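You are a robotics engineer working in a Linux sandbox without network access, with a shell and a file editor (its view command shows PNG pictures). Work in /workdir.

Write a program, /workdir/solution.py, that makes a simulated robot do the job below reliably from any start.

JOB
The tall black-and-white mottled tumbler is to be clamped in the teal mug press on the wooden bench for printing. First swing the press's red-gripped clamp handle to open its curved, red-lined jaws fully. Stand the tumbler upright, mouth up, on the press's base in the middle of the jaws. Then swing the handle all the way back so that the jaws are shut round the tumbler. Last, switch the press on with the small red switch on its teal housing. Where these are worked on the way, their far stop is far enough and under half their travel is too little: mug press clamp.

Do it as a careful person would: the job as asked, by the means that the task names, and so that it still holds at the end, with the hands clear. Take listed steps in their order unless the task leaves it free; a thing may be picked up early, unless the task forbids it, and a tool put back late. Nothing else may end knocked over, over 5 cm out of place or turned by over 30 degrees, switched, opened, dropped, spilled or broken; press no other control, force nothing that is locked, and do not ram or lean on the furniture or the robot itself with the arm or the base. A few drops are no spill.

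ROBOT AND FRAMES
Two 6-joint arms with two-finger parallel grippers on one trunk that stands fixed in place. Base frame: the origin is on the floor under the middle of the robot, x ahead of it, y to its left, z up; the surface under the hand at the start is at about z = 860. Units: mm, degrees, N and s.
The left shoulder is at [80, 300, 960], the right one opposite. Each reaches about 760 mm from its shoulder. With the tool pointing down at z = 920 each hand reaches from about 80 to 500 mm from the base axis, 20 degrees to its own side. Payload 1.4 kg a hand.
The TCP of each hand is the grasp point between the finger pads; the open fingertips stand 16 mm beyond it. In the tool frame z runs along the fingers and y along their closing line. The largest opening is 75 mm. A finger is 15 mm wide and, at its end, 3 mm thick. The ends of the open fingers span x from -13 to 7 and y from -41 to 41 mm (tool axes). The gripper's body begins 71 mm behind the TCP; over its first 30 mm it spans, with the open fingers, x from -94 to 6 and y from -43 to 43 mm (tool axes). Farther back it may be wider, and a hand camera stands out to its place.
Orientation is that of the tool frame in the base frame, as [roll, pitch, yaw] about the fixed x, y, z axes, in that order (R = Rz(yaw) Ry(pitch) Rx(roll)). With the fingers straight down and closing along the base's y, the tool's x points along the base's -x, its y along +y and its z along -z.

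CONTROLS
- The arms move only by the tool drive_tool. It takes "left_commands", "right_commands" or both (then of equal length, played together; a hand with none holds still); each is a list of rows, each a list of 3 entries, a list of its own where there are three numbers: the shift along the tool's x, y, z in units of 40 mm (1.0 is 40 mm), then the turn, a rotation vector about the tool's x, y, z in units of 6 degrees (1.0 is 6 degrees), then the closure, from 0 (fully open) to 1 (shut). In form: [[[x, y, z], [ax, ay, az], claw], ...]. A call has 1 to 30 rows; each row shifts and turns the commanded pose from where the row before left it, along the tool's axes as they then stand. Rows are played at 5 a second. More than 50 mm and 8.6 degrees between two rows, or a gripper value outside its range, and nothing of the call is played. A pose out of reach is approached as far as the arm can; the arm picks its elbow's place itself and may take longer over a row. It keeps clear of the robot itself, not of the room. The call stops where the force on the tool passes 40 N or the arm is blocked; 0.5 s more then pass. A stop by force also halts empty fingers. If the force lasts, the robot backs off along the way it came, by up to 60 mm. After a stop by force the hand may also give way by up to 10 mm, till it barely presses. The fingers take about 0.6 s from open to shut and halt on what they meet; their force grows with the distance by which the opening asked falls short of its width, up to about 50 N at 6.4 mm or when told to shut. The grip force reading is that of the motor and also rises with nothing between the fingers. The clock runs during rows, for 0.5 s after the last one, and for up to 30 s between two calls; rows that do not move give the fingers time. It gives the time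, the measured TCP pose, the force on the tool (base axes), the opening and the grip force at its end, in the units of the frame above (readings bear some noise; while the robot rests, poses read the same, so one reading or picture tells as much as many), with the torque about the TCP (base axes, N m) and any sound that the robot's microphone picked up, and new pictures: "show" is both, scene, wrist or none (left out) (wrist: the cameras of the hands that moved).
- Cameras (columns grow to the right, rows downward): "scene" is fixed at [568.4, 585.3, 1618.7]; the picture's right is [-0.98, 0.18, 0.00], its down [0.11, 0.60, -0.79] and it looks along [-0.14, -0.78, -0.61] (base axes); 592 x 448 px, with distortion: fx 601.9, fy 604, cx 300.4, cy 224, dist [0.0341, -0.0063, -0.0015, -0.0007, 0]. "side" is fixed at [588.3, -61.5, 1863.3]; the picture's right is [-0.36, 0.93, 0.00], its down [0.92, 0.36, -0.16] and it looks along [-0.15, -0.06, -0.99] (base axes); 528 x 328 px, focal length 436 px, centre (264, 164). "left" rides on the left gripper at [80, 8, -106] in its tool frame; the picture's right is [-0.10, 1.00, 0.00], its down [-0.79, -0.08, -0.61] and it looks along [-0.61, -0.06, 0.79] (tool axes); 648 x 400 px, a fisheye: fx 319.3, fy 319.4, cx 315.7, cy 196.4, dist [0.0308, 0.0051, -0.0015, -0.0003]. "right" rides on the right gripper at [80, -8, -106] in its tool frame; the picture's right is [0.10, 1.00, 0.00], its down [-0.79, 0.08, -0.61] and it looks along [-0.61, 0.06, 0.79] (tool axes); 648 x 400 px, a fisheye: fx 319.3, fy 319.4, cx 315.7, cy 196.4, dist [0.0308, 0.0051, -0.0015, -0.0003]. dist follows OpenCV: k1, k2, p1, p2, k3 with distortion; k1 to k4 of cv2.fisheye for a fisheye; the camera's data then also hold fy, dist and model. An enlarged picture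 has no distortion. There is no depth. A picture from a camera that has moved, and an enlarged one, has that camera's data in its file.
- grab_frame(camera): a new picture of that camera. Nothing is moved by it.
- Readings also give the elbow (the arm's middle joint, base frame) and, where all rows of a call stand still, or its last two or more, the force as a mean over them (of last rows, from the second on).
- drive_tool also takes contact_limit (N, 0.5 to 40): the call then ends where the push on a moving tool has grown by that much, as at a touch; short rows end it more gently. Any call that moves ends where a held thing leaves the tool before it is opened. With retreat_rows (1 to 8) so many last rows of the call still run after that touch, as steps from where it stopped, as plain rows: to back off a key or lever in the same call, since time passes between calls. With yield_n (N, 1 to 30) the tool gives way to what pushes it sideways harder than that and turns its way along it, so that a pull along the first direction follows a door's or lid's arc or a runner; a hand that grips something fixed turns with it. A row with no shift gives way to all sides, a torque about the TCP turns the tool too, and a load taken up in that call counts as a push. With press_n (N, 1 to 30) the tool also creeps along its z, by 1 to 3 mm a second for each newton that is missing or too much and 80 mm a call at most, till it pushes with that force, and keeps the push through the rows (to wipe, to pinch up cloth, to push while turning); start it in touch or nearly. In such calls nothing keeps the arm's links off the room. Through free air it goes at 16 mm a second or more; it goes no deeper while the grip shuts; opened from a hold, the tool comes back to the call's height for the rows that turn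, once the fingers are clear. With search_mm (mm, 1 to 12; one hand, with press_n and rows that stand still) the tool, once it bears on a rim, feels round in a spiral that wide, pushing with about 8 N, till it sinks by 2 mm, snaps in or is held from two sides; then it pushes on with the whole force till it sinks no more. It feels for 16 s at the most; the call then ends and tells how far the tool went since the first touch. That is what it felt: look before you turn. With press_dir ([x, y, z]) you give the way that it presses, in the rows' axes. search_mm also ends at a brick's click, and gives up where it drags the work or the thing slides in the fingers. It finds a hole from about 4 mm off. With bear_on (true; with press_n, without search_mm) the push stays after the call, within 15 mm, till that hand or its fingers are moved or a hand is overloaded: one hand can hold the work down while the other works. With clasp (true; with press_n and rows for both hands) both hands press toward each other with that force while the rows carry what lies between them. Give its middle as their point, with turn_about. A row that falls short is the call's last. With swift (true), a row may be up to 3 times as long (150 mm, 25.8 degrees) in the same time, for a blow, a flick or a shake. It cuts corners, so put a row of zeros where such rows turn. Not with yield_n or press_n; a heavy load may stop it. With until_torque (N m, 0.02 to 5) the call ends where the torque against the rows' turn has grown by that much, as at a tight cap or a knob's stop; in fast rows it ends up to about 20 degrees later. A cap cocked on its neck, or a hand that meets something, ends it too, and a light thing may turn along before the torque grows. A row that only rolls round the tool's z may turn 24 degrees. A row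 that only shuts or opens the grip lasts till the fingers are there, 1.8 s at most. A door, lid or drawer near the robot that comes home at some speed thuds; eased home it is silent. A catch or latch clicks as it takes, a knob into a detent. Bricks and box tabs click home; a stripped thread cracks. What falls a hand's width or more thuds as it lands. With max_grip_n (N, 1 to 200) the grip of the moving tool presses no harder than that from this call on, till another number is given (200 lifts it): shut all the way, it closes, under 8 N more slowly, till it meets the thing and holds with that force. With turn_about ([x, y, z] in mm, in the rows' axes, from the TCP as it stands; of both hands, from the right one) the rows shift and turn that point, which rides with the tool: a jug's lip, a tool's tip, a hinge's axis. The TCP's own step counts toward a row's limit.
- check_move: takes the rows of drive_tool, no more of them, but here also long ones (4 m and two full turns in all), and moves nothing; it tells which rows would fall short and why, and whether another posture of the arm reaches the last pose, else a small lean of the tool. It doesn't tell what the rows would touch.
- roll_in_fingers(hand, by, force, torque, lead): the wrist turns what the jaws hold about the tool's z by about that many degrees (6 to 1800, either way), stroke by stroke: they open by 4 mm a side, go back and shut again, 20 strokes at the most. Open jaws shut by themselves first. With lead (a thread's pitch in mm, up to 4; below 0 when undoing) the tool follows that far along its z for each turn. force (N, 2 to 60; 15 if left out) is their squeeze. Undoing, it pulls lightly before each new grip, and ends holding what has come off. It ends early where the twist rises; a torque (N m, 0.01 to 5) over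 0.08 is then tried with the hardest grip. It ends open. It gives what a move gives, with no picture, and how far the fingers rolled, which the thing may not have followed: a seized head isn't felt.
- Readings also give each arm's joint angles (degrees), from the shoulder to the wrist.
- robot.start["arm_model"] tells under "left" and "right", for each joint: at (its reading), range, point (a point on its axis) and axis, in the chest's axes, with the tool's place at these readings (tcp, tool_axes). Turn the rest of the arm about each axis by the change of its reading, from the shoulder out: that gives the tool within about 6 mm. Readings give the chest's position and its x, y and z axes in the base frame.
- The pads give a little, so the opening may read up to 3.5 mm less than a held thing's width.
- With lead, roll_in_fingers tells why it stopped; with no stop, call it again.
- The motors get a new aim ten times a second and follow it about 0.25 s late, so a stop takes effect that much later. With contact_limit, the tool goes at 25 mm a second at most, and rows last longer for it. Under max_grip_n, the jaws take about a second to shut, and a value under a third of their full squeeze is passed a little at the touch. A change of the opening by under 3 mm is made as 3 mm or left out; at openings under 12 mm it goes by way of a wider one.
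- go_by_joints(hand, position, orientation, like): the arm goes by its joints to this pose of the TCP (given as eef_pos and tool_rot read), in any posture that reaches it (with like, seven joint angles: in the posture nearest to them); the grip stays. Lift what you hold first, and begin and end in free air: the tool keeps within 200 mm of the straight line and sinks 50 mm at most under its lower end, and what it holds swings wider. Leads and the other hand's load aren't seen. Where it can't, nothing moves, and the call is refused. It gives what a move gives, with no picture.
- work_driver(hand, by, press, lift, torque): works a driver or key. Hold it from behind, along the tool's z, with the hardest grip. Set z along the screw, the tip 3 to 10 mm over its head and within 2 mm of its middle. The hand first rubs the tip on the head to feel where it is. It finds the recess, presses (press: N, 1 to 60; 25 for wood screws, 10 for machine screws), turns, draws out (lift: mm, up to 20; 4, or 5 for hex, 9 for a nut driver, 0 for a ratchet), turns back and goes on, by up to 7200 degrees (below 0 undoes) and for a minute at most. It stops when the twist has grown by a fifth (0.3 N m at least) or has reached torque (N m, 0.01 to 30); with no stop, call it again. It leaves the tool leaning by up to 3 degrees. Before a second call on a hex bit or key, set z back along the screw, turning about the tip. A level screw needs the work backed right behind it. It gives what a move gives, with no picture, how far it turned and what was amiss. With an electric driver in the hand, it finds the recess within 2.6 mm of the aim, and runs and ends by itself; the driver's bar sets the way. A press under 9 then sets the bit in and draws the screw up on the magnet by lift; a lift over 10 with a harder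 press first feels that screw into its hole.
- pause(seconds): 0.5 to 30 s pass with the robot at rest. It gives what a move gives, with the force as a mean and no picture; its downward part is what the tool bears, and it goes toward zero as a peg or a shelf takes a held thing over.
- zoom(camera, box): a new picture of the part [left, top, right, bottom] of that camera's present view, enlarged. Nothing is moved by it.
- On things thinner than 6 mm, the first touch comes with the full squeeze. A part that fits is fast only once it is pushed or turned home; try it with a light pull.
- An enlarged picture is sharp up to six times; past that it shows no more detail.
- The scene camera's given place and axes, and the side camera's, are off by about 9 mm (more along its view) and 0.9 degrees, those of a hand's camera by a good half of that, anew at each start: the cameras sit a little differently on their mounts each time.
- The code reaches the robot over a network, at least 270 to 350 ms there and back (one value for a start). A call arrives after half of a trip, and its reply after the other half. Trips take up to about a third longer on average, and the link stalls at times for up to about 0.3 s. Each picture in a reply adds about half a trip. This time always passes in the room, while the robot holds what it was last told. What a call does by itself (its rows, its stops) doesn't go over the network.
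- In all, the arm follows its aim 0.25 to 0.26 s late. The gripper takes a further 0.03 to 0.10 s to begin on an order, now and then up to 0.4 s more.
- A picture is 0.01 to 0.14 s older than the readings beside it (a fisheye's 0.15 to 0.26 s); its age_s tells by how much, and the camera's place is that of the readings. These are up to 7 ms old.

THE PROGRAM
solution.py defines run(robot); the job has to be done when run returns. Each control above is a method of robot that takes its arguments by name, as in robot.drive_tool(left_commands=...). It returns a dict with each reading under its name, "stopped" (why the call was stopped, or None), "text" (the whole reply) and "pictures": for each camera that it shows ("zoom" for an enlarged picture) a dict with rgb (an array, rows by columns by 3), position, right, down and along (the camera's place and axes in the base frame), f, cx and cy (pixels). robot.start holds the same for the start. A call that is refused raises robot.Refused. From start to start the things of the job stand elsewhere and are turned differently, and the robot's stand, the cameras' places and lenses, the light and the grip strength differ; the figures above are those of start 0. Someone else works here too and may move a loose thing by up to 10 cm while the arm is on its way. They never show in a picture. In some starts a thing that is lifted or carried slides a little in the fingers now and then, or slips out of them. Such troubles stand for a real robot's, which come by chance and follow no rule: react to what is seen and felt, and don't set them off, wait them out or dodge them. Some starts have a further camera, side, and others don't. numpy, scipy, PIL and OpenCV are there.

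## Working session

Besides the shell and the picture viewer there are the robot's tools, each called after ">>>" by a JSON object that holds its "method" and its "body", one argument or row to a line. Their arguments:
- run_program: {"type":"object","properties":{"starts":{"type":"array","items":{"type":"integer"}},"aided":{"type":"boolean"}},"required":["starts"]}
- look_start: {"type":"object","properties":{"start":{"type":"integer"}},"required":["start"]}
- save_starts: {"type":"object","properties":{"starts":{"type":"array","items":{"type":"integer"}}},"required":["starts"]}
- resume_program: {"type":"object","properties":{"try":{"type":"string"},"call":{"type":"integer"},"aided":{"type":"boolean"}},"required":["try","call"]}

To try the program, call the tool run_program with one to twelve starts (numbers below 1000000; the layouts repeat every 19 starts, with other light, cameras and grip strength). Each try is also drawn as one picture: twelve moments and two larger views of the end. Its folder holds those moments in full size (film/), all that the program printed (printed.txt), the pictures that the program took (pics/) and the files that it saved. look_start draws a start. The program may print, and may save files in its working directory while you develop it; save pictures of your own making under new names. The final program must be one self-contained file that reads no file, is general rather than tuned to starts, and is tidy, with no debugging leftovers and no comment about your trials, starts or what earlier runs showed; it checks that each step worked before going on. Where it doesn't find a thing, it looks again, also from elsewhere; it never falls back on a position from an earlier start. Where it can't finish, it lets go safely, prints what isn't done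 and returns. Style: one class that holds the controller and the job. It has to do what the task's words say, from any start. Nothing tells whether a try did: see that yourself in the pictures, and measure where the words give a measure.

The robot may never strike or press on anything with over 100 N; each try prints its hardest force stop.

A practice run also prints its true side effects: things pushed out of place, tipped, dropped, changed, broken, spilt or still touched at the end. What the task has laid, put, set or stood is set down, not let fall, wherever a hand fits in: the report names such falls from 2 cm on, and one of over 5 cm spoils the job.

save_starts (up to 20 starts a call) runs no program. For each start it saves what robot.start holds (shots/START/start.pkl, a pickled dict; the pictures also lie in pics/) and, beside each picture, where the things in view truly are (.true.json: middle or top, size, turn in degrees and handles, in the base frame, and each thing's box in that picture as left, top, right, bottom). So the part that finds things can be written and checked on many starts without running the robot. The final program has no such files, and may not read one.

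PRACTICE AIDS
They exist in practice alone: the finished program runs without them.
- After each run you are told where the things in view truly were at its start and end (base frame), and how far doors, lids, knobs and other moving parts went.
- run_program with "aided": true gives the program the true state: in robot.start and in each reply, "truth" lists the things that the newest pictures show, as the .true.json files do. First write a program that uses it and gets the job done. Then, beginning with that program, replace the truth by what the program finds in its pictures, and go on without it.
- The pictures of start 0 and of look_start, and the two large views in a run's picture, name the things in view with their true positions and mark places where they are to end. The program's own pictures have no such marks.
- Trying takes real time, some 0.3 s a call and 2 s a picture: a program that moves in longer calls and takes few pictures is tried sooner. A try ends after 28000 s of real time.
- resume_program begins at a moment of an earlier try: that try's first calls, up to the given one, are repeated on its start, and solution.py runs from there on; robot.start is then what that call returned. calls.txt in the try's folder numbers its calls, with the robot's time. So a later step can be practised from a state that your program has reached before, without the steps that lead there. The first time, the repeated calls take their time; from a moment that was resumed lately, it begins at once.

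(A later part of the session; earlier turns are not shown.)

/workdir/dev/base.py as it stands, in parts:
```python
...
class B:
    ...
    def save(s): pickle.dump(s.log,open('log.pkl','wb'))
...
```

View /workdir/dev/ends024.png

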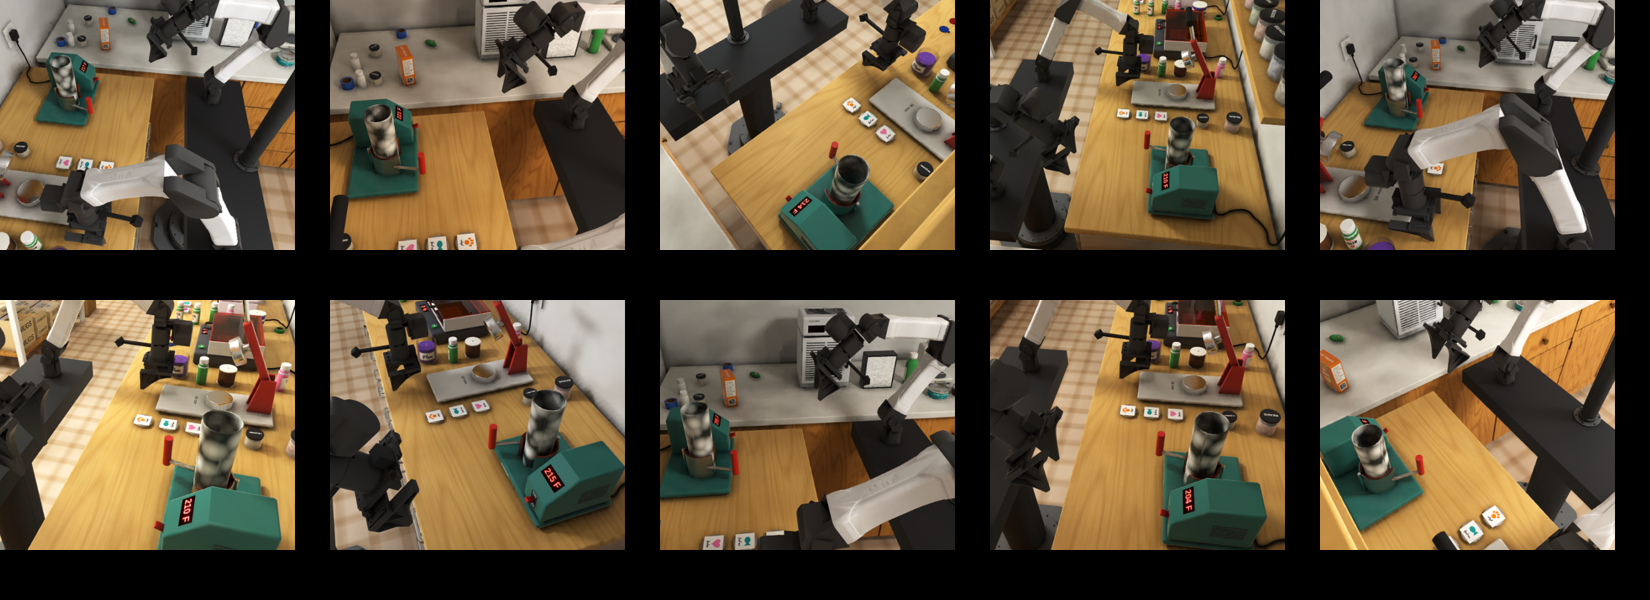

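>>> {"method": "run_program", "body": {
  "starts": [1010,1011,1012,1013,1014,1015,1016,1017,1018]
}}

```text
start 1010: the program ran to its end; ended at 247 s after 98 calls; force stops 0; side effects: none; picture: runs/025_start1010/film.png
truly, at the start (base frame, mm): mug press clamp middle [613.0, -125.0, 928.0], turned to 0.0 degrees (shut 0.0, open 40.0); tall tumbler middle [408.0, -142.0, 965.0], turned 105.0 degrees; mug press cuff top [640.0, -160.0, 882.0], turned -90.0 degrees; mug press power switch middle [560.0, -288.0, 912.0], turned to -0.0 degrees (shut 0.0, open 44.0); jar candle middle [497.0, 412.0, 900.0], turned -12.0 degrees; craft paint bottle middle [585.0, 370.0, 907.0], turned -160.0 degrees; badge blank middle [440.0, 100.0, 864.0], turned 90.0 degrees; craft bench column 3 top drawer middle [542.0, 275.0, 706.0], slid to 0.0 (shut 0.0, open 410.0); badge blank middle [515.0, 100.0, 864.0], turned 90.0 degrees; craft bench column 4 top drawer middle [547.0, -171.0, 727.0], slid to 0.0 (shut 0.0, open 410.0); badge press middle [635.0, 230.0, 922.0], turned -90.0 degrees; mug press middle [660.0, -200.0, 935.0], turned -90.0 degrees; badge blank middle [590.0, 100.0, 864.0], turned 90.0 degrees; twine spool middle [667.0, 389.0, 890.0], turned -154.0 degrees; tag engraver start button middle [564.0, 550.0, 913.0], slid to -0.0 (shut 0.0, open 3.0); badge press lever middle [691.0, 230.0, 1084.0], turned to -0.0 degrees (shut 0.0, open 65.0)
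truly, at the end (base frame, mm): mug press clamp middle [613.0, -126.0, 928.0], turned to 0.0 degrees (shut 0.0, open 40.0); tall tumbler middle [642.0, -165.0, 987.0], turned 85.0 degrees; mug press cuff top [640.0, -160.0, 882.0], turned -90.0 degrees; mug press power switch middle [560.0, -288.0, 920.0], turned to 44.0 degrees (shut 0.0, open 44.0); jar candle middle [497.0, 412.0, 900.0], turned -12.0 degrees; craft paint bottle middle [585.0, 370.0, 907.0], turned -160.0 degrees; badge blank middle [440.0, 100.0, 864.0], turned 90.0 degrees; craft bench column 3 top drawer middle [542.0, 275.0, 706.0], slid to 0.0 (shut 0.0, open 410.0); badge blank middle [515.0, 100.0, 864.0], turned 90.0 degrees; badge press middle [635.0, 230.0, 922.0], turned -90.0 degrees; badge blank middle [590.0, 100.0, 864.0], turned 90.0 degrees; twine spool middle [667.0, 389.0, 890.0], turned -154.0 degrees; tag engraver start button middle [564.0, 550.0, 913.0], slid to -0.0 (shut 0.0, open 3.0); badge press lever middle [691.0, 230.0, 1084.0], turned to -0.0 degrees (shut 0.0, open 65.0); pet tag middle [430.0, 660.0, 861.0], turned -90.0 degrees; mug press middle [660.0, -200.0, 935.0], turned -90.0 degrees
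truly, parts that move: mug press clamp turns from 0 (shut) to 40 (open) degrees: 0 at the start, 0 to 40 on the way, 0 at the end; mug press power switch turns from 0 (shut) to 44 (open) degrees: -0 at the start, -0 to 44 on the way, 44 at the end; craft bench column 3 top drawer slides from 0 (shut) to 410 (open) mm: 0 at the start, 0 to 0 on the way, 0 at the end; craft bench column 4 top drawer slides from 0 (shut) to 410 (open) mm: 0 at the start, 0 to 0 on the way, 0 at the end; tag engraver start button slides from 0 (shut) to 3 (open) mm: -0 at the start, -0 to -0 on the way, -0 at the end; badge press lever turns from 0 (shut) to 65 (open) degrees: -0 at the start, -0 to -0 on the way, -0 at the end
The tumbler is clamped in the press, and the press is on.

start 1011: the program ran to its end; ended at 243 s after 99 calls; force stops 0; side effects: none; picture: runs/025_start1011/film.png
truly, at the start (base frame, mm): mug press clamp middle [663.0, -125.0, 928.0], turned to 0.0 degrees (shut 0.0, open 40.0); tall tumbler middle [534.0, -149.0, 965.0], turned -153.0 degrees; mug press cuff top [690.0, -160.0, 882.0], turned -90.0 degrees; mug press power switch middle [610.0, -288.0, 912.0], turned to -0.0 degrees (shut 0.0, open 44.0); jar candle middle [547.0, 412.0, 900.0], turned -12.0 degrees; badge blank middle [490.0, 100.0, 864.0], turned 90.0 degrees; craft paint bottle middle [635.0, 370.0, 907.0], turned -160.0 degrees; badge blank middle [565.0, 100.0, 864.0], turned 90.0 degrees; craft bench column 3 top drawer middle [592.0, 275.0, 706.0], slid to 0.0 (shut 0.0, open 410.0); craft bench column 4 top drawer middle [597.0, -171.0, 727.0], slid to 0.0 (shut 0.0, open 410.0); badge press middle [685.0, 230.0, 922.0], turned -90.0 degrees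; badge blank middle [640.0, 100.0, 864.0], turned 90.0 degrees; mug press middle [710.0, -200.0, 935.0], turned -90.0 degrees; twine spool middle [717.0, 389.0, 890.0], turned -154.0 degrees; tag engraver start button middle [614.0, 550.0, 913.0], slid to -0.0 (shut 0.0, open 3.0); pet tag middle [480.0, 660.0, 861.0], turned -90.0 degrees
truly, at the end (base frame, mm): mug press clamp middle [663.0, -126.0, 928.0], turned to 0.0 degrees (shut 0.0, open 40.0); tall tumbler middle [692.0, -167.0, 987.0], turned -150.0 degrees; mug press cuff top [690.0, -160.0, 882.0], turned -90.0 degrees; mug press power switch middle [610.0, -288.0, 920.0], turned to 44.0 degrees (shut 0.0, open 44.0); jar candle middle [547.0, 412.0, 900.0], turned -12.0 degrees; badge blank middle [490.0, 100.0, 864.0], turned 90.0 degrees; craft paint bottle middle [635.0, 370.0, 907.0], turned -160.0 degrees; badge blank middle [565.0, 100.0, 864.0], turned 90.0 degrees; craft bench column 3 top drawer middle [592.0, 275.0, 706.0], slid to 0.0 (shut 0.0, open 410.0); badge press middle [685.0, 230.0, 922.0], turned -90.0 degrees; badge blank middle [640.0, 100.0, 864.0], turned 90.0 degrees; twine spool middle [717.0, 389.0, 890.0], turned -154.0 degrees; tag engraver start button middle [614.0, 550.0, 913.0], slid to -0.0 (shut 0.0, open 3.0); pet tag middle [480.0, 660.0, 861.0], turned -90.0 degrees; badge press lever middle [741.0, 230.0, 1084.0], turned to -0.0 degrees (shut 0.0, open 65.0); craft bench column 3 second drawer middle [592.0, 275.0, 523.0], slid to 0.0 (shut 0.0, open 410.0)
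truly, parts that move: mug press clamp turns from 0 (shut) to 40 (open) degrees: 0 at the start, 0 to 40 on the way, 0 at the end; mug press power switch turns from 0 (shut) to 44 (open) degrees: -0 at the start, -0 to 44 on the way, 44 at the end; craft bench column 3 top drawer slides from 0 (shut) to 410 (open) mm: 0 at the start, 0 to 0 on the way, 0 at the end; craft bench column 4 top drawer slides from 0 (shut) to 410 (open) mm: 0 at the start, 0 to 0 on the way, 0 at the end; tag engraver start button slides from 0 (shut) to 3 (open) mm: -0 at the start, -0 to -0 on the way, -0 at the end; badge press lever turns from 0 (shut) to 65 (open) degrees: -0 at the start, -0 to -0 on the way, -0 at the end; craft bench column 3 second drawer slides from 0 (shut) to 410 (open) mm: 0 at the start, 0 to 0 on the way, 0 at the end
The tumbler is clamped in the press, and the press is on.

start 1012: the program ran to its end; ended at 258 s after 104 calls; force stops 0; side effects: none; picture: runs/025_start1012/film.png
truly, at the start (base frame, mm): mug press clamp middle [613.0, -125.0, 928.0], turned to 0.0 degrees (shut 0.0, open 40.0); tall tumbler middle [412.0, -239.0, 965.0], turned -113.0 degrees; mug press cuff top [640.0, -160.0, 882.0], turned -90.0 degrees; mug press power switch middle [560.0, -288.0, 912.0], turned to -0.0 degrees (shut 0.0, open 44.0); jar candle middle [497.0, 412.0, 900.0], turned -12.0 degrees; craft paint bottle middle [585.0, 370.0, 907.0], turned -160.0 degrees; badge blank middle [440.0, 100.0, 864.0], turned 90.0 degrees; craft bench column 3 top drawer middle [542.0, 275.0, 706.0], slid to 0.0 (shut 0.0, open 410.0); badge blank middle [515.0, 100.0, 864.0], turned 90.0 degrees; badge press middle [635.0, 230.0, 922.0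], turned -90.0 degrees; badge blank middle [590.0, 100.0, 864.0], turned 90.0 degrees; twine spool middle [667.0, 389.0, 890.0], turned -154.0 degrees; tag engraver start button middle [564.0, 550.0, 913.0], slid to -0.0 (shut 0.0, open 3.0); cat treat box middle [592.0, -626.0, 925.0], turned 106.0 degrees; mug press middle [660.0, -200.0, 935.0], turned -90.0 degrees; craft bench column 4 top drawer middle [547.0, -171.0, 727.0], slid to 0.0 (shut 0.0, open 410.0)
truly, at the end (base frame, mm): mug press clamp middle [613.0, -126.0, 928.0], turned to 0.0 degrees (shut 0.0, open 40.0); tall tumbler middle [642.0, -165.0, 987.0], turned -109.0 degrees; mug press cuff top [640.0, -160.0, 882.0], turned -90.0 degrees; mug press power switch middle [560.0, -288.0, 920.0], turned to 44.0 degrees (shut 0.0, open 44.0); jar candle middle [497.0, 412.0, 900.0], turned -12.0 degrees; craft paint bottle middle [585.0, 370.0, 907.0], turned -160.0 degrees; badge blank middle [440.0, 100.0, 864.0], turned 90.0 degrees; craft bench column 3 top drawer middle [542.0, 275.0, 706.0], slid to 0.0 (shut 0.0, open 410.0); badge blank middle [515.0, 100.0, 864.0], turned 90.0 degrees; badge press middle [635.0, 230.0, 922.0], turned -90.0 degrees; badge blank middle [590.0, 100.0, 864.0], turned 90.0 degrees; twine spool middle [667.0, 389.0, 890.0], turned -154.0 degrees; tag engraver start button middle [564.0, 550.0, 913.0], slid to -0.0 (shut 0.0, open 3.0); pet tag middle [430.0, 660.0, 861.0], turned -90.0 degrees; badge press lever middle [691.0, 230.0, 1084.0], turned to -0.0 degrees (shut 0.0, open 65.0); mug press middle [660.0, -200.0, 935.0], turned -90.0 degrees
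truly, parts that move: mug press clamp turns from 0 (shut) to 40 (open) degrees: 0 at the start, 0 to 40 on the way, 0 at the end; mug press power switch turns from 0 (shut) to 44 (open) degrees: -0 at the start, -0 to 44 on the way, 44 at the end; craft bench column 3 top drawer slides from 0 (shut) to 410 (open) mm: 0 at the start, 0 to 0 on the way, 0 at the end; tag engraver start button slides from 0 (shut) to 3 (open) mm: -0 at the start, -0 to -0 on the way, -0 at the end; craft bench column 4 top drawer slides from 0 (shut) to 410 (open) mm: 0 at the start, 0 to 0 on the way, 0 at the end; badge press lever turns from 0 (shut) to 65 (open) degrees: -0 at the start, -0 to -0 on the way, -0 at the end
The tumbler is clamped in the press, and the press is on.

start 1013: the program ran to its end; ended at 238 s after 97 calls; force stops 0; side effects: none; picture: runs/025_start1013/film.png
truly, at the start (base frame, mm): mug press clamp middle [613.0, -125.0, 928.0], turned to 0.0 degrees (shut 0.0, open 40.0); tall tumbler middle [394.0, -223.0, 965.0], turned -47.0 degrees; mug press cuff top [640.0, -160.0, 882.0], turned -90.0 degrees; mug press power switch middle [560.0, -288.0, 912.0], turned to -0.0 degrees (shut 0.0, open 44.0); jar candle middle [497.0, 412.0, 900.0], turned -12.0 degrees; craft paint bottle middle [585.0, 370.0, 907.0], turned -160.0 degrees; badge blank middle [440.0, 100.0, 864.0], turned 90.0 degrees; craft bench column 3 top drawer middle [542.0, 275.0, 706.0], slid to 0.0 (shut 0.0, open 410.0); badge blank middle [515.0, 100.0, 864.0], turned 90.0 degrees; badge press middle [635.0, 230.0, 922.0], turned -90.0 degrees; badge blank middle [590.0, 100.0, 864.0], turned 90.0 degrees; tag engraver start button middle [564.0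, 550.0, 913.0], slid to -0.0 (shut 0.0, open 3.0); cat treat box middle [592.0, -626.0, 925.0], turned 106.0 degrees; mug press middle [660.0, -200.0, 935.0], turned -90.0 degrees; craft bench column 4 top drawer middle [547.0, -171.0, 727.0], slid to 0.0 (shut 0.0, open 410.0); badge press lever middle [691.0, 230.0, 1084.0], turned to -0.0 degrees (shut 0.0, open 65.0)
truly, at the end (base frame, mm): mug press clamp middle [613.0, -126.0, 928.0], turned to 0.0 degrees (shut 0.0, open 40.0); tall tumbler middle [640.0, -165.0, 987.0], turned -50.0 degrees; mug press cuff top [640.0, -160.0, 882.0], turned -90.0 degrees; mug press power switch middle [560.0, -288.0, 920.0], turned to 44.0 degrees (shut 0.0, open 44.0); jar candle middle [497.0, 412.0, 900.0], turned -12.0 degrees; craft paint bottle middle [585.0, 370.0, 907.0], turned -160.0 degrees; badge blank middle [440.0, 100.0, 864.0], turned 90.0 degrees; craft bench column 3 top drawer middle [542.0, 275.0, 706.0], slid to 0.0 (shut 0.0, open 410.0); badge blank middle [515.0, 100.0, 864.0], turned 90.0 degrees; badge press middle [635.0, 230.0, 922.0], turned -90.0 degrees; badge blank middle [590.0, 100.0, 864.0], turned 90.0 degrees; twine spool middle [667.0, 389.0, 890.0], turned -154.0 degrees; tag engraver start button middle [564.0, 550.0, 913.0], slid to -0.0 (shut 0.0, open 3.0); badge press lever middle [691.0, 230.0, 1084.0], turned to -0.0 degrees (shut 0.0, open 65.0); pet tag middle [430.0, 660.0, 861.0], turned -90.0 degrees; mug press middle [660.0, -200.0, 935.0], turned -90.0 degrees
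truly, parts that move: mug press clamp turns from 0 (shut) to 40 (open) degrees: 0 at the start, 0 to 40 on the way, 0 at the end; mug press power switch turns from 0 (shut) to 44 (open) degrees: -0 at the start, -0 to 44 on the way, 44 at the end; craft bench column 3 top drawer slides from 0 (shut) to 410 (open) mm: 0 at the start, 0 to 0 on the way, 0 at the end; tag engraver start button slides from 0 (shut) to 3 (open) mm: -0 at the start, -0 to -0 on the way, -0 at the end; craft bench column 4 top drawer slides from 0 (shut) to 410 (open) mm: 0 at the start, 0 to 0 on the way, 0 at the end; badge press lever turns from 0 (shut) to 65 (open) degrees: -0 at the start, -0 to -0 on the way, -0 at the end
The tumbler is clamped in the press, and the press is on.

start 1014: the program ran to its end; ended at 250 s after 101 calls; force stops 0; side effects: none; picture: runs/025_start1014/film.png
truly, at the start (base frame, mm): mug press clamp middle [613.0, -125.0, 928.0], turned to 0.0 degrees (shut 0.0, open 40.0); tall tumbler middle [454.0, -72.0, 965.0], turned -96.0 degrees; mug press cuff top [640.0, -160.0, 882.0], turned -90.0 degrees; mug press power switch middle [560.0, -288.0, 912.0], turned to -0.0 degrees (shut 0.0, open 44.0); jar candle middle [497.0, 412.0, 900.0], turned -12.0 degrees; craft paint bottle middle [585.0, 370.0, 907.0], turned -160.0 degrees; badge blank middle [440.0, 100.0, 864.0], turned 90.0 degrees; craft bench column 3 top drawer middle [542.0, 275.0, 706.0], slid to 0.0 (shut 0.0, open 410.0); badge blank middle [515.0, 100.0, 864.0], turned 90.0 degrees; craft bench column 4 top drawer middle [547.0, -171.0, 727.0], slid to 0.0 (shut 0.0, open 410.0); badge press middle [635.0, 230.0, 922.0], turned -90.0 degrees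; mug press middle [660.0, -200.0, 935.0], turned -90.0 degrees; badge blank middle [590.0, 100.0, 864.0], turned 90.0 degrees; twine spool middle [667.0, 389.0, 890.0], turned -154.0 degrees; tag engraver start button middle [564.0, 550.0, 913.0], slid to -0.0 (shut 0.0, open 3.0); pet tag middle [430.0, 660.0, 861.0], turned -90.0 degrees
truly, at the end (base frame, mm): mug press clamp middle [613.0, -126.0, 928.0], turned to 0.0 degrees (shut 0.0, open 40.0); tall tumbler middle [641.0, -165.0, 987.0], turned -108.0 degrees; mug press cuff top [640.0, -160.0, 882.0], turned -90.0 degrees; mug press power switch middle [560.0, -288.0, 920.0], turned to 44.0 degrees (shut 0.0, open 44.0); jar candle middle [497.0, 412.0, 900.0], turned -12.0 degrees; craft paint bottle middle [585.0, 370.0, 907.0], turned -160.0 degrees; badge blank middle [440.0, 100.0, 864.0], turned 90.0 degrees; craft bench column 3 top drawer middle [542.0, 275.0, 706.0], slid to 0.0 (shut 0.0, open 410.0); badge blank middle [515.0, 100.0, 864.0], turned 90.0 degrees; badge press middle [635.0, 230.0, 922.0], turned -90.0 degrees; badge blank middle [590.0, 100.0, 864.0], turned 90.0 degrees; twine spool middle [667.0, 389.0, 890.0], turned -154.0 degrees; tag engraver start button middle [564.0, 550.0, 913.0], slid to -0.0 (shut 0.0, open 3.0); pet tag middle [430.0, 660.0, 861.0], turned -90.0 degrees; badge press lever middle [691.0, 230.0, 1084.0], turned to -0.0 degrees (shut 0.0, open 65.0); mug press middle [660.0, -200.0, 935.0], turned -90.0 degrees
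truly, parts that move: mug press clamp turns from 0 (shut) to 40 (open) degrees: 0 at the start, 0 to 40 on the way, 0 at the end; mug press power switch turns from 0 (shut) to 44 (open) degrees: -0 at the start, -0 to 44 on the way, 44 at the end; craft bench column 3 top drawer slides from 0 (shut) to 410 (open) mm: 0 at the start, 0 to 0 on the way, 0 at the end; craft bench column 4 top drawer slides from 0 (shut) to 410 (open) mm: 0 at the start, 0 to 0 on the way, 0 at the end; tag engraver start button slides from 0 (shut) to 3 (open) mm: -0 at the start, -0 to -0 on the way, -0 at the end; badge press lever turns from 0 (shut) to 65 (open) degrees: -0 at the start, -0 to -0 on the way, -0 at the end; craft bench column 3 second drawer slides from 0 (shut) to 410 (open) mm: 0 at the start, 0 to 0 on the way, 0 at the end
The tumbler is clamped in the press, and the press is on.

start 1015: the program ran to its end; ended at 275 s after 116 calls; force stops 0; side effects: none; picture: runs/025_start1015/film.png
truly, at the start (base frame, mm): mug press clamp middle [613.0, -125.0, 928.0], turned to 0.0 degrees (shut 0.0, open 40.0); tall tumbler middle [479.0, -192.0, 965.0], turned 36.0 degrees; mug press cuff top [640.0, -160.0, 882.0], turned -90.0 degrees; mug press power switch middle [560.0, -288.0, 912.0], turned to -0.0 degrees (shut 0.0, open 44.0); jar candle middle [497.0, 412.0, 900.0], turned -12.0 degrees; craft paint bottle middle [585.0, 370.0, 907.0], turned -160.0 degrees; badge blank middle [440.0, 100.0, 864.0], turned 90.0 degrees; craft bench column 3 top drawer middle [542.0, 275.0, 706.0], slid to 0.0 (shut 0.0, open 410.0); badge blank middle [515.0, 100.0, 864.0], turned 90.0 degrees; craft bench column 4 top drawer middle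 [547.0, -171.0, 727.0], slid to 0.0 (shut 0.0, open 410.0); badge press middle [635.0, 230.0, 922.0], turned -90.0 degrees; mug press middle [660.0, -200.0, 935.0], turned -90.0 degrees; badge blank middle [590.0, 100.0, 864.0], turned 90.0 degrees; twine spool middle [667.0, 389.0, 890.0], turned -154.0 degrees; tag engraver start button middle [564.0, 550.0, 913.0], slid to -0.0 (shut 0.0, open 3.0); pet tag middle [430.0, 660.0, 861.0], turned -90.0 degrees
truly, at the end (base frame, mm): mug press clamp middle [613.0, -125.0, 928.0], turned to 0.0 degrees (shut 0.0, open 40.0); tall tumbler middle [639.0, -165.0, 987.0], turned 39.0 degrees; mug press cuff top [640.0, -160.0, 882.0], turned -90.0 degrees; mug press power switch middle [560.0, -288.0, 920.0], turned to 44.0 degrees (shut 0.0, open 44.0); jar candle middle [497.0, 412.0, 900.0], turned -12.0 degrees; craft paint bottle middle [585.0, 370.0, 907.0], turned -160.0 degrees; badge blank middle [440.0, 100.0, 864.0], turned 90.0 degrees; craft bench column 3 top drawer middle [542.0, 275.0, 706.0], slid to 0.0 (shut 0.0, open 410.0); badge blank middle [515.0, 100.0, 864.0], turned 90.0 degrees; badge press middle [635.0, 230.0, 922.0], turned -90.0 degrees; badge blank middle [590.0, 100.0, 864.0], turned 90.0 degrees; twine spool middle [667.0, 389.0, 890.0], turned -154.0 degrees; tag engraver start button middle [564.0, 550.0, 913.0], slid to -0.0 (shut 0.0, open 3.0); pet tag middle [430.0, 660.0, 861.0], turned -90.0 degrees; badge press lever middle [691.0, 230.0, 1084.0], turned to -0.0 degrees (shut 0.0, open 65.0); mug press middle [660.0, -200.0, 935.0], turned -90.0 degrees
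truly, parts that move: mug press clamp turns from 0 (shut) to 40 (open) degrees: 0 at the start, 0 to 40 on the way, 0 at the end; mug press power switch turns from 0 (shut) to 44 (open) degrees: -0 at the start, -0 to 44 on the way, 44 at the end; craft bench column 3 top drawer slides from 0 (shut) to 410 (open) mm: 0 at the start, 0 to 0 on the way, 0 at the end; craft bench column 4 top drawer slides from 0 (shut) to 410 (open) mm: 0 at the start, 0 to 0 on the way, 0 at the end; tag engraver start button slides from 0 (shut) to 3 (open) mm: -0 at the start, -0 to -0 on the way, -0 at the end; badge press lever turns from 0 (shut) to 65 (open) degrees: -0 at the start, -0 to -0 on the way, -0 at the end
The tumbler is clamped in the press, and the press is on.

start 1016: the program ran to its end; ended at 490 s after 332 calls; force stops 0; side effects: spotted tumbler tipped; picture: runs/025_start1016/film.png
truly, at the start (base frame, mm): mug press clamp middle [663.0, -125.0, 928.0], turned to 0.0 degrees (shut 0.0, open 40.0); tall tumbler middle [440.0, -239.0, 965.0], turned 79.0 degrees; mug press cuff top [690.0, -160.0, 882.0], turned -90.0 degrees; mug press power switch middle [610.0, -288.0, 912.0], turned to -0.0 degrees (shut 0.0, open 44.0); jar candle middle [547.0, 412.0, 900.0], turned -12.0 degrees; badge blank middle [490.0, 100.0, 864.0], turned 90.0 degrees; mug press middle [710.0, -200.0, 935.0], turned -90.0 degrees; craft bench column 4 top drawer middle [597.0, -171.0, 727.0], slid to 0.0 (shut 0.0, open 410.0); craft paint bottle middle [635.0, 370.0, 907.0], turned -160.0 degrees; badge blank middle [565.0, 100.0, 864.0], turned 90.0 degrees; craft bench column 3 top drawer middle [592.0, 275.0, 706.0], slid to 0.0 (shut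 0.0, open 410.0); badge press middle [685.0, 230.0, 922.0], turned -90.0 degrees; badge blank middle [640.0, 100.0, 864.0], turned 90.0 degrees; twine spool middle [717.0, 389.0, 890.0], turned -154.0 degrees; tag engraver start button middle [614.0, 550.0, 913.0], slid to -0.0 (shut 0.0, open 3.0); craft bench column 4 second drawer middle [597.0, -171.0, 580.0], slid to 0.0 (shut 0.0, open 410.0)
truly, at the end (base frame, mm): mug press clamp middle [710.0, -85.0, 928.0], turned to 40.0 degrees (shut 0.0, open 40.0); tall tumbler middle [705.0, -136.0, 970.0], turned 84.0 degrees; mug press cuff top [690.0, -160.0, 882.0], turned -90.0 degrees; mug press power switch middle [610.0, -287.0, 912.0], turned to -0.0 degrees (shut 0.0, open 44.0); jar candle middle [547.0, 412.0, 900.0], turned -12.0 degrees; badge blank middle [490.0, 100.0, 864.0], turned 90.0 degrees; craft paint bottle middle [635.0, 370.0, 907.0], turned -160.0 degrees; badge blank middle [565.0, 100.0, 864.0], turned 90.0 degrees; craft bench column 3 top drawer middle [592.0, 275.0, 706.0], slid to 0.0 (shut 0.0, open 410.0); badge press middle [685.0, 230.0, 922.0], turned -90.0 degrees; badge blank middle [640.0, 100.0, 864.0], turned 90.0 degrees; twine spool middle [717.0, 389.0, 890.0], turned -154.0 degrees; tag engraver start button middle [614.0, 550.0, 913.0], slid to -0.0 (shut 0.0, open 3.0); pet tag middle [480.0, 660.0, 861.0], turned -90.0 degrees; badge press lever middle [741.0, 230.0, 1084.0], turned to -0.0 degrees (shut 0.0, open 65.0); mug press middle [710.0, -200.0, 935.0], turned -90.0 degrees
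truly, parts that move: mug press clamp turns from 0 (shut) to 40 (open) degrees: 0 at the start, 0 to 40 on the way, 40 at the end; mug press power switch turns from 0 (shut) to 44 (open) degrees: -0 at the start, -0 to -0 on the way, -0 at the end; craft bench column 4 top drawer slides from 0 (shut) to 410 (open) mm: 0 at the start, 0 to 0 on the way, 0 at the end; craft bench column 3 top drawer slides from 0 (shut) to 410 (open) mm: 0 at the start, 0 to 0 on the way, 0 at the end; tag engraver start button slides from 0 (shut) to 3 (open) mm: -0 at the start, -0 to -0 on the way, -0 at the end; craft bench column 4 second drawer slides from 0 (shut) to 410 (open) mm: 0 at the start, 0 to 0 on the way, 0 at the end; badge press lever turns from 0 (shut) to 65 (open) degrees: -0 at the start, -0 to -0 on the way, -0 at the end
Stopped: the fingers missed the tumbler. Not done: stand the tumbler in the jaws; shut the jaws; switch the press on; take the hand clear.

start 1017: the program ran to its end; ended at 249 s after 100 calls; force stops 0; side effects: none; picture: runs/025_start1017/film.png
truly, at the start (base frame, mm): mug press clamp middle [613.0, -125.0, 928.0], turned to 0.0 degrees (shut 0.0, open 40.0); tall tumbler middle [359.0, -179.0, 965.0], turned -27.0 degrees; mug press cuff top [640.0, -160.0, 882.0], turned -90.0 degrees; mug press power switch middle [560.0, -288.0, 912.0], turned to -0.0 degrees (shut 0.0, open 44.0); jar candle middle [497.0, 412.0, 900.0], turned -12.0 degrees; craft paint bottle middle [585.0, 370.0, 907.0], turned -160.0 degrees; badge blank middle [440.0, 100.0, 864.0], turned 90.0 degrees; craft bench column 3 top drawer middle [542.0, 275.0, 706.0], slid to 0.0 (shut 0.0, open 410.0); badge blank middle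 [515.0, 100.0, 864.0], turned 90.0 degrees; craft bench column 4 top drawer middle [547.0, -171.0, 727.0], slid to 0.0 (shut 0.0, open 410.0); badge press middle [635.0, 230.0, 922.0], turned -90.0 degrees; mug press middle [660.0, -200.0, 935.0], turned -90.0 degrees; badge blank middle [590.0, 100.0, 864.0], turned 90.0 degrees; twine spool middle [667.0, 389.0, 890.0], turned -154.0 degrees; tag engraver start button middle [564.0, 550.0, 913.0], slid to -0.0 (shut 0.0, open 3.0); pet tag middle [430.0, 660.0, 861.0], turned -90.0 degrees
truly, at the end (base frame, mm): mug press clamp middle [613.0, -125.0, 928.0], turned to 0.0 degrees (shut 0.0, open 40.0); tall tumbler middle [641.0, -165.0, 987.0], turned -39.0 degrees; mug press cuff top [640.0, -160.0, 882.0], turned -90.0 degrees; mug press power switch middle [560.0, -288.0, 920.0], turned to 44.0 degrees (shut 0.0, open 44.0); jar candle middle [497.0, 412.0, 900.0], turned -12.0 degrees; craft paint bottle middle [585.0, 370.0, 907.0], turned -160.0 degrees; badge blank middle [440.0, 100.0, 864.0], turned 90.0 degrees; craft bench column 3 top drawer middle [542.0, 275.0, 706.0], slid to 0.0 (shut 0.0, open 410.0); badge blank middle [515.0, 100.0, 864.0], turned 90.0 degrees; badge press middle [635.0, 230.0, 922.0], turned -90.0 degrees; badge blank middle [590.0, 100.0, 864.0], turned 90.0 degrees; twine spool middle [667.0, 389.0, 890.0], turned -154.0 degrees; tag engraver start button middle [564.0, 550.0, 913.0], slid to -0.0 (shut 0.0, open 3.0); pet tag middle [430.0, 660.0, 861.0], turned -90.0 degrees; badge press lever middle [691.0, 230.0, 1084.0], turned to -0.0 degrees (shut 0.0, open 65.0); mug press middle [660.0, -200.0, 935.0], turned -90.0 degrees
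truly, parts that move: mug press clamp turns from 0 (shut) to 40 (open) degrees: 0 at the start, 0 to 40 on the way, 0 at the end; mug press power switch turns from 0 (shut) to 44 (open) degrees: -0 at the start, -0 to 44 on the way, 44 at the end; craft bench column 3 top drawer slides from 0 (shut) to 410 (open) mm: 0 at the start, 0 to 0 on the way, 0 at the end; craft bench column 4 top drawer slides from 0 (shut) to 410 (open) mm: 0 at the start, 0 to 0 on the way, 0 at the end; tag engraver start button slides from 0 (shut) to 3 (open) mm: -0 at the start, -0 to -0 on the way, -0 at the end; badge press lever turns from 0 (shut) to 65 (open) degrees: -0 at the start, -0 to -0 on the way, -0 at the end
The tumbler is clamped in the press, and the press is on.

start 1018: the program ran to its end; ended at 243 s after 97 calls; force stops 0; side effects: none; picture: runs/025_start1018/film.png
truly, at the start (base frame, mm): mug press clamp middle [613.0, -125.0, 928.0], turned to 0.0 degrees (shut 0.0, open 40.0); tall tumbler middle [443.0, -168.0, 965.0], turned 64.0 degrees; mug press cuff top [640.0, -160.0, 882.0], turned -90.0 degrees; mug press power switch middle [560.0, -288.0, 912.0], turned to -0.0 degrees (shut 0.0, open 44.0); jar candle middle [497.0, 412.0, 900.0], turned -12.0 degrees; craft paint bottle middle [585.0, 370.0, 907.0], turned -160.0 degrees; badge blank middle [440.0, 100.0, 864.0], turned 90.0 degrees; craft bench column 3 top drawer middle [542.0, 275.0, 706.0], slid to 0.0 (shut 0.0, open 410.0); badge blank middle [515.0, 100.0, 864.0], turned 90.0 degrees; craft bench column 4 top drawer middle [547.0, -171.0, 727.0], slid to 0.0 (shut 0.0, open 410.0); badge press middle [635.0, 230.0, 922.0], turned -90.0 degrees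; mug press middle [660.0, -200.0, 935.0], turned -90.0 degrees; badge blank middle [590.0, 100.0, 864.0], turned 90.0 degrees; twine spool middle [667.0, 389.0, 890.0], turned -154.0 degrees; tag engraver start button middle [564.0, 550.0, 913.0], slid to -0.0 (shut 0.0, open 3.0); badge press lever middle [691.0, 230.0, 1084.0], turned to -0.0 degrees (shut 0.0, open 65.0)
truly, at the end (base frame, mm): mug press clamp middle [613.0, -126.0, 928.0], turned to 0.0 degrees (shut 0.0, open 40.0); tall tumbler middle [641.0, -165.0, 987.0], turned 58.0 degrees; mug press cuff top [640.0, -160.0, 882.0], turned -90.0 degrees; mug press power switch middle [560.0, -288.0, 920.0], turned to 44.0 degrees (shut 0.0, open 44.0); jar candle middle [497.0, 412.0, 900.0], turned -12.0 degrees; craft paint bottle middle [585.0, 370.0, 907.0], turned -160.0 degrees; badge blank middle [440.0, 100.0, 864.0], turned 90.0 degrees; craft bench column 3 top drawer middle [542.0, 275.0, 706.0], slid to 0.0 (shut 0.0, open 410.0); badge blank middle [515.0, 100.0, 864.0], turned 90.0 degrees; badge press middle [635.0, 230.0, 922.0], turned -90.0 degrees; badge blank middle [590.0, 100.0, 864.0], turned 90.0 degrees; twine spool middle [667.0, 389.0, 890.0], turned -154.0 degrees; tag engraver start button middle [564.0, 550.0, 913.0], slid to -0.0 (shut 0.0, open 3.0); badge press lever middle [691.0, 230.0, 1084.0], turned to -0.0 degrees (shut 0.0, open 65.0); mug press middle [660.0, -200.0, 935.0], turned -90.0 degrees; craft bench column 3 second drawer middle [542.0, 275.0, 523.0], slid to 0.0 (shut 0.0, open 410.0)
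truly, parts that move: mug press clamp turns from 0 (shut) to 40 (open) degrees: 0 at the start, 0 to 40 on the way, 0 at the end; mug press power switch turns from 0 (shut) to 44 (open) degrees: -0 at the start, -0 to 44 on the way, 44 at the end; craft bench column 3 top drawer slides from 0 (shut) to 410 (open) mm: 0 at the start, 0 to 0 on the way, 0 at the end; craft bench column 4 top drawer slides from 0 (shut) to 410 (open) mm: 0 at the start, 0 to 0 on the way, 0 at the end; tag engraver start button slides from 0 (shut) to 3 (open) mm: -0 at the start, -0 to -0 on the way, -0 at the end; badge press lever turns from 0 (shut) to 65 (open) degrees: -0 at the start, -0 to -0 on the way, -0 at the end; craft bench column 3 second drawer slides from 0 (shut) to 410 (open) mm: 0 at the start, 0 to 0 on the way, 0 at the end
The tumbler is clamped in the press, and the press is on.
```

View /workdir/runs/025_start1016/film.png

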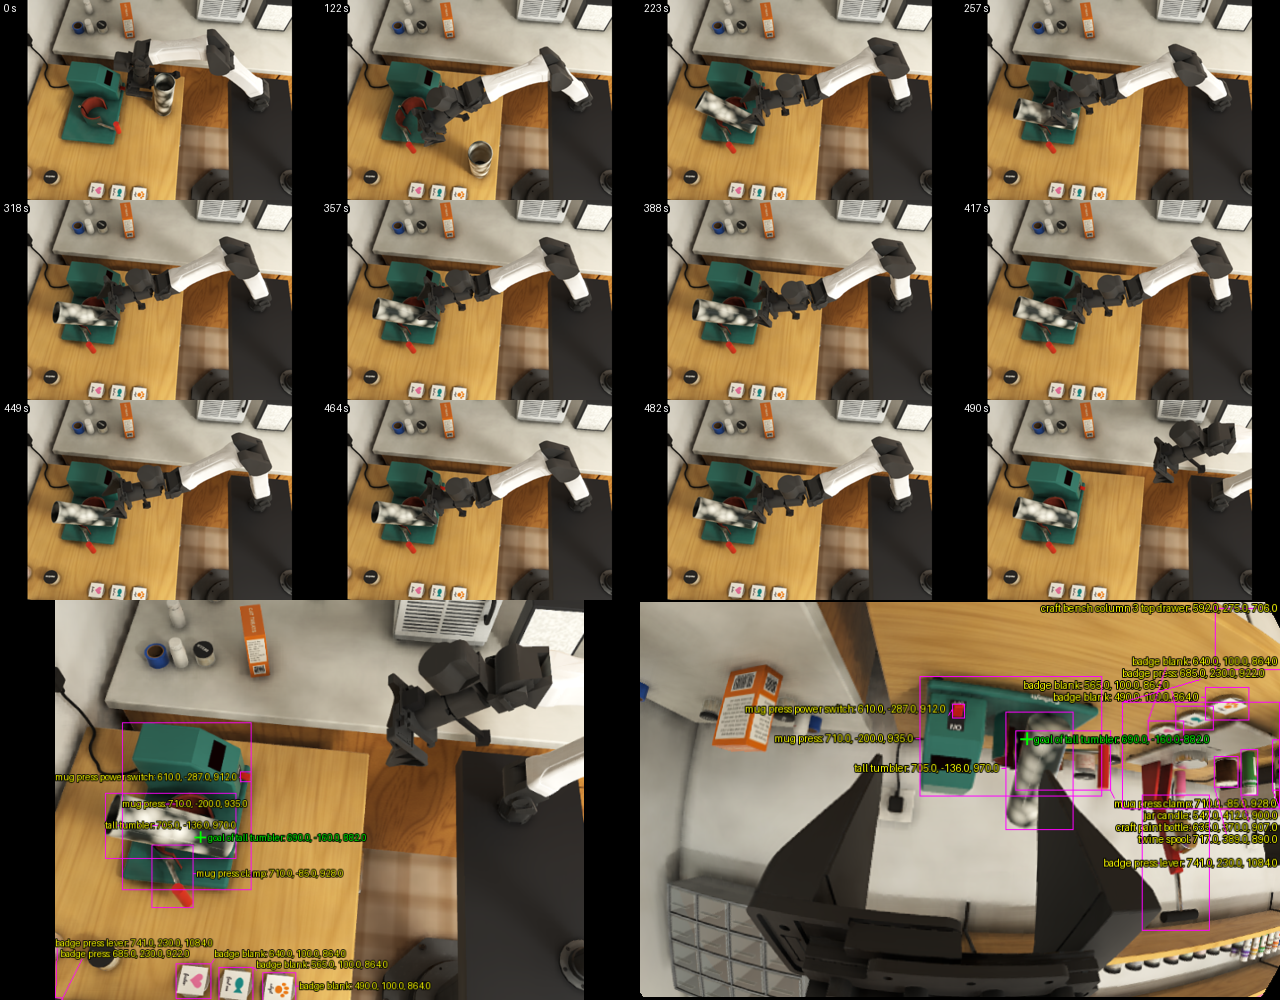

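```bash
cd /workdir && head -c 1500 runs/025_start1016/calls.txt; echo; wc runs/025_start1016/calls.txt; ls runs/025_start1016/pics | head -20; ls runs/025_start1016/pics | wc -l; cat dev/debug.py | head -80
```

```text
1 1.3 s grab_frame
2 1.8 s grab_frame
3 2.2 s grab_frame
4 4.7 s drive_tool
5 8.3 s drive_tool
6 12.8 s drive_tool
7 17.2 s drive_tool
8 19.5 s drive_tool
9 22.3 s drive_tool
10 24.8 s drive_tool
11 26.1 s drive_tool
12 28.5 s drive_tool
13 30.1 s drive_tool
14 32.1 s drive_tool
15 37.4 s drive_tool
16 42.0 s drive_tool
17 45.2 s drive_tool
18 46.6 s drive_tool
19 49.3 s drive_tool
20 51.6 s drive_tool
21 53.6 s drive_tool
22 56.6 s drive_tool
23 60.0 s drive_tool
24 64.0 s drive_tool
25 66.6 s drive_tool
26 68.3 s drive_tool
27 71.0 s drive_tool
28 72.9 s drive_tool
29 75.3 s drive_tool
30 77.7 s drive_tool
31 79.9 s drive_tool
32 82.0 s drive_tool
33 84.2 s drive_tool
34 86.0 s drive_tool
35 87.8 s drive_tool
36 88.1 s grab_frame
37 91.0 s drive_tool
38 92.4 s drive_tool
39 95.1 s drive_tool
40 97.9 s drive_tool
41 100.9 s drive_tool
42 103.8 s drive_tool
43 106.4 s drive_tool
44 108.7 s drive_tool
45 110.0 s drive_tool
46 112.4 s drive_tool
47 115.8 s drive_tool
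48 117.2 s drive_tool
49 119.6 s drive_tool
50 122.0 s drive_tool
51 125.2 s drive_tool
52 128.8 s drive_tool
53 133.3 s drive_tool
54 135.6 s drive_tool
55 138.1 s drive_tool
56 140.6 s drive_tool
57 141.8 s drive_tool
58 144.2 s drive_tool
59 146.1 s drive_tool
60 148.0 s drive_tool
61 153.1 s drive_tool
62 157.1 s drive_tool
63 159.5 s drive_tool
64 162.1 s drive_tool
65 165.6 s drive_tool
66 167.8 s drive_tool
67 170.7 s drive_tool
68 172.1 s drive_tool
69 174.5 s drive_tool
70 176.8 s drive_tool
71 178.8 s dri
 332 1328 7483 runs/025_start1016/calls.txt
000_left.json
000_left.png
000_right.json
000_right.png
000_scene.json
000_scene.png
000_side.json
000_side.png
001_side.json
001_side.png
002_scene.json
002_scene.png
003_right.json
003_right.png
005_right.json
005_right.png
005_scene.json
005_scene.png
006_right.json
006_right.png
602

# ======================= debug wrapper (dev only) =======================
import inspect, pickle, traceback, time
np.set_printoptions(precision=1, suppress=True, linewidth=220)
class Debug(MugPressJob):
    n = 0; calls = 0
    def __init__(s, robot):
        s.f = open('trace.txt', 'w'); s.T = {}; s.last = {}; s.marks=[]
        super().__init__(robot); s.take(robot.start)
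    def p(s, *a): print(*a, file=s.f, flush=True)
    def take(s, reply):
        s.T = {t['name']: t for t in reply.get('truth', []) or []}
    def where(s):
        return '/'.join(f.function[:9] for f in inspect.stack(0)[::-1] if f.function not in ('run', 'where', 'drive', 'follow', 'go', 'look', '<lambda>', '<module>', 'with_cup', 'errand','match','<listcomp>') and f.filename == __file__)[-38:]
    def drive(s, commands, **k):
        r = super().drive(commands, **k); s.take(r); s.calls += 1
        heard = [l for l in r['text'].split('\n') if l.startswith('heard')]
        lead = joints_for(s.command[None])[0][0] - s.joints()
        s.p('%5.1f' % r['clock'], s.where(), len(commands), stance_of(s.tool()), 'lead', lead, 'F', np.array(r.get('right_mean force', r['right_contact_force'])), 'o', r['right_opening'], 'g', r['right_gripper_force'], r['stopped'] or '', 'CUT' if r['cut_short'] else '', *heard)
        return r
    def match(s, pic, thing):
        t0=time.time(); r = super().match(pic, thing); q = pic.get(thing, (0, 0)); pic.setdefault('log', []).append('%s:%s%.2f/%d' % (thing[0], {True: '+', False: '-', None: '?'}[r], *q))
        return r
    def report(s, pics):
        F = s.frames(); txt = ''
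        for p in pics:
            if p.get('done'): continue
            p['done'] = 1; s.n += 1; txt += ' %d%s[%s]' % (s.n, p['name'][:2], ' '.join(p.get('log', [])))
            Image.fromarray(overlay(s, p)).save('v%03d_%s.png' % (s.n, p['name']))
        if not txt: return
        T = s.T; e = ''
        if 'tall tumbler' in T: t = T['tall tumbler']; e += ' TRUE cup %s tilt %s foot %s' % (t['centre'][:2], t['tilt'], t['foot_top_z'][0])
        if 'mug press cuff' in T: e += ' press %s %s' % (T['mug press cuff']['top'][:2], T['mug press cuff']['yaw'] + 90)
        if 'mug press clamp' in T: e += ' jaw %s' % T['mug press clamp']['now']
        if 'mug press power switch' in T: e += ' sw %s' % T['mug press power switch']['now']
        s.p('     ', txt, 'P', s.state[:5], 'cup', spot(F[TUMBLER], np.array([0, 0, 105.]))-[0,0,105], np.degrees(F[TUMBLER][:2, 2]), 'inhand', spot(np.linalg.inv(F[TOOL]) @ F[TUMBLER], np.array([0, 0, HOLD_HEIGHT])), 'H', s.state[HAND], e)
    def unpack(s, reply):
        P = super().unpack(reply); s.pending = getattr(s, 'pending', []) + P
        if reply.get('truth'): s.T.update({t['name']: t for t in reply['truth']})
        return P
    def flush(s):
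        P, s.pending = getattr(s, 'pending', []), []; s.report(P)
    def route(s, goal, step):
        s.flush(); t0 = time.time(); r = super().route(goal, step); g = s.clearance(r); s.p('      route', len(r), 'gap %.0f %.0f %.0f' % (g[0], g.min(), g[-1]), 'top %.0f' % r[:, 2].max(), goal); return r
_drive = Debug.drive
def _d(s, commands, **k): s.flush(); return _drive(s, commands, **k)
Debug.drive = _d
def run(robot):
    j = Debug(robot)
    try: j.run()
    except Exception: j.p(traceback.format_exc()); print(traceback.format_exc()[-600:])
    j.flush(); j.p('mount', j.state[MOUNT], 'dead', j.dead_band.ravel()); print('t', j.readings['clock'], 'pics', j.n)
```

```bash
cd /workdir && sed -n 60,110p runs/025_start1016/calls.txt | tr '\n' ';'; echo; ls runs/025_start1016/pics/*.png | xargs -n1 basename | awk -F_ '$1>=58 && $1<=110' | tr '\n' ' '; cat runs/025_start1016/pics/062_right.json
```

```text
60 148.0 s drive_tool;61 153.1 s drive_tool;62 157.1 s drive_tool;63 159.5 s drive_tool;64 162.1 s drive_tool;65 165.6 s drive_tool;66 167.8 s drive_tool;67 170.7 s drive_tool;68 172.1 s drive_tool;69 174.5 s drive_tool;70 176.8 s drive_tool;71 178.8 s drive_tool;72 179.7 s grab_frame;73 180.2 s grab_frame;74 180.7 s grab_frame;75 183.6 s drive_tool;76 185.4 s drive_tool;77 186.1 s grab_frame;78 186.6 s grab_frame;79 187.0 s grab_frame;80 189.3 s drive_tool;81 189.9 s grab_frame;82 190.4 s grab_frame;83 190.8 s grab_frame;84 193.9 s drive_tool;85 194.4 s grab_frame;86 194.9 s grab_frame;87 195.4 s grab_frame;88 197.9 s drive_tool;89 198.4 s grab_frame;90 198.9 s grab_frame;91 199.4 s grab_frame;92 201.5 s drive_tool;93 202.1 s grab_frame;94 202.5 s grab_frame;95 203.0 s grab_frame;96 205.1 s drive_tool;97 205.9 s grab_frame;98 206.3 s grab_frame;99 206.8 s grab_frame;100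 209.5 s drive_tool;101 210.1 s grab_frame;102 210.5 s grab_frame;103 211.0 s grab_frame;104 213.5 s drive_tool;105 214.1 s grab_frame;106 214.6 s grab_frame;107 215.1 s grab_frame;108 216.8 s drive_tool;109 219.1 s drive_tool;110 221.5 s drive_tool;
059_right.png 059_scene.png 061_right.png 061_scene.png 062_right.png 062_scene.png 063_right.png 064_right.png 065_right.png 069_right.png 069_scene.png 070_right.png 070_scene.png 071_right.png 071_scene.png 072_right.png 072_scene.png 073_right.png 073_scene.png 074_right.png 074_scene.png 075_right.png 075_scene.png 076_right.png 076_scene.png 079_right.png 082_right.png 082_scene.png 083_side.png 084_scene.png 085_right.png 087_right.png 088_side.png 089_scene.png 090_right.png 091_right.png 092_side.png 093_scene.png 094_right.png 095_right.png 096_side.png 097_scene.png 098_right.png 099_right.png 100_side.png 101_scene.png 102_right.png 103_right.png 104_side.png 105_scene.png 106_right.png 107_right.png 108_side.png 109_scene.png 110_right.png {"position": [258.1, -140.6, 920.6], "right": [-0.6299, 0.7758, -0.0361], "down": [-0.2769, -0.1809, 0.9437], "along": [0.7257, 0.6044, 0.3288], "f": 319.3, "cx": 315.7, "cy": 196.4, "fy": 319.4, "dist": [0.0308, 0.0051, -0.0015, -0.0003], "model": "fisheye", "age_s": 0.204}
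```

```bash
cd /workdir && python - <<'E'
from PIL import Image, ImageDraw
import glob,os
d='runs/025_start1016/pics/'
def mont(names,out,cols,size):
    W=Image.new('RGB',(cols*size[0],size[1]*((len(names)+cols-1)//cols)))
    for k,n in enumerate(names):
        i=Image.open(d+n+'.png').convert('RGB'); i.thumbnail(size)
        ImageDraw.Draw(i).text((3,3),n,fill=(255,255,0))
        W.paste(i,((k%cols)*size[0],(k//cols)*size[1]))
    W.save(out)
mont(['070_right','071_right','072_right','073_right','074_right','075_right','076_right','079_right','082_right','085_right','087_right','091_right'],'dev/m1.png',4,(400,247))
mont(['070_scene','071_scene','072_scene','073_scene','074_scene','075_scene','076_scene','082_scene','084_scene','089_scene','093_scene','109_scene'],'dev/m2.png',4,(400,300))
E
```

```text
(no output)
```

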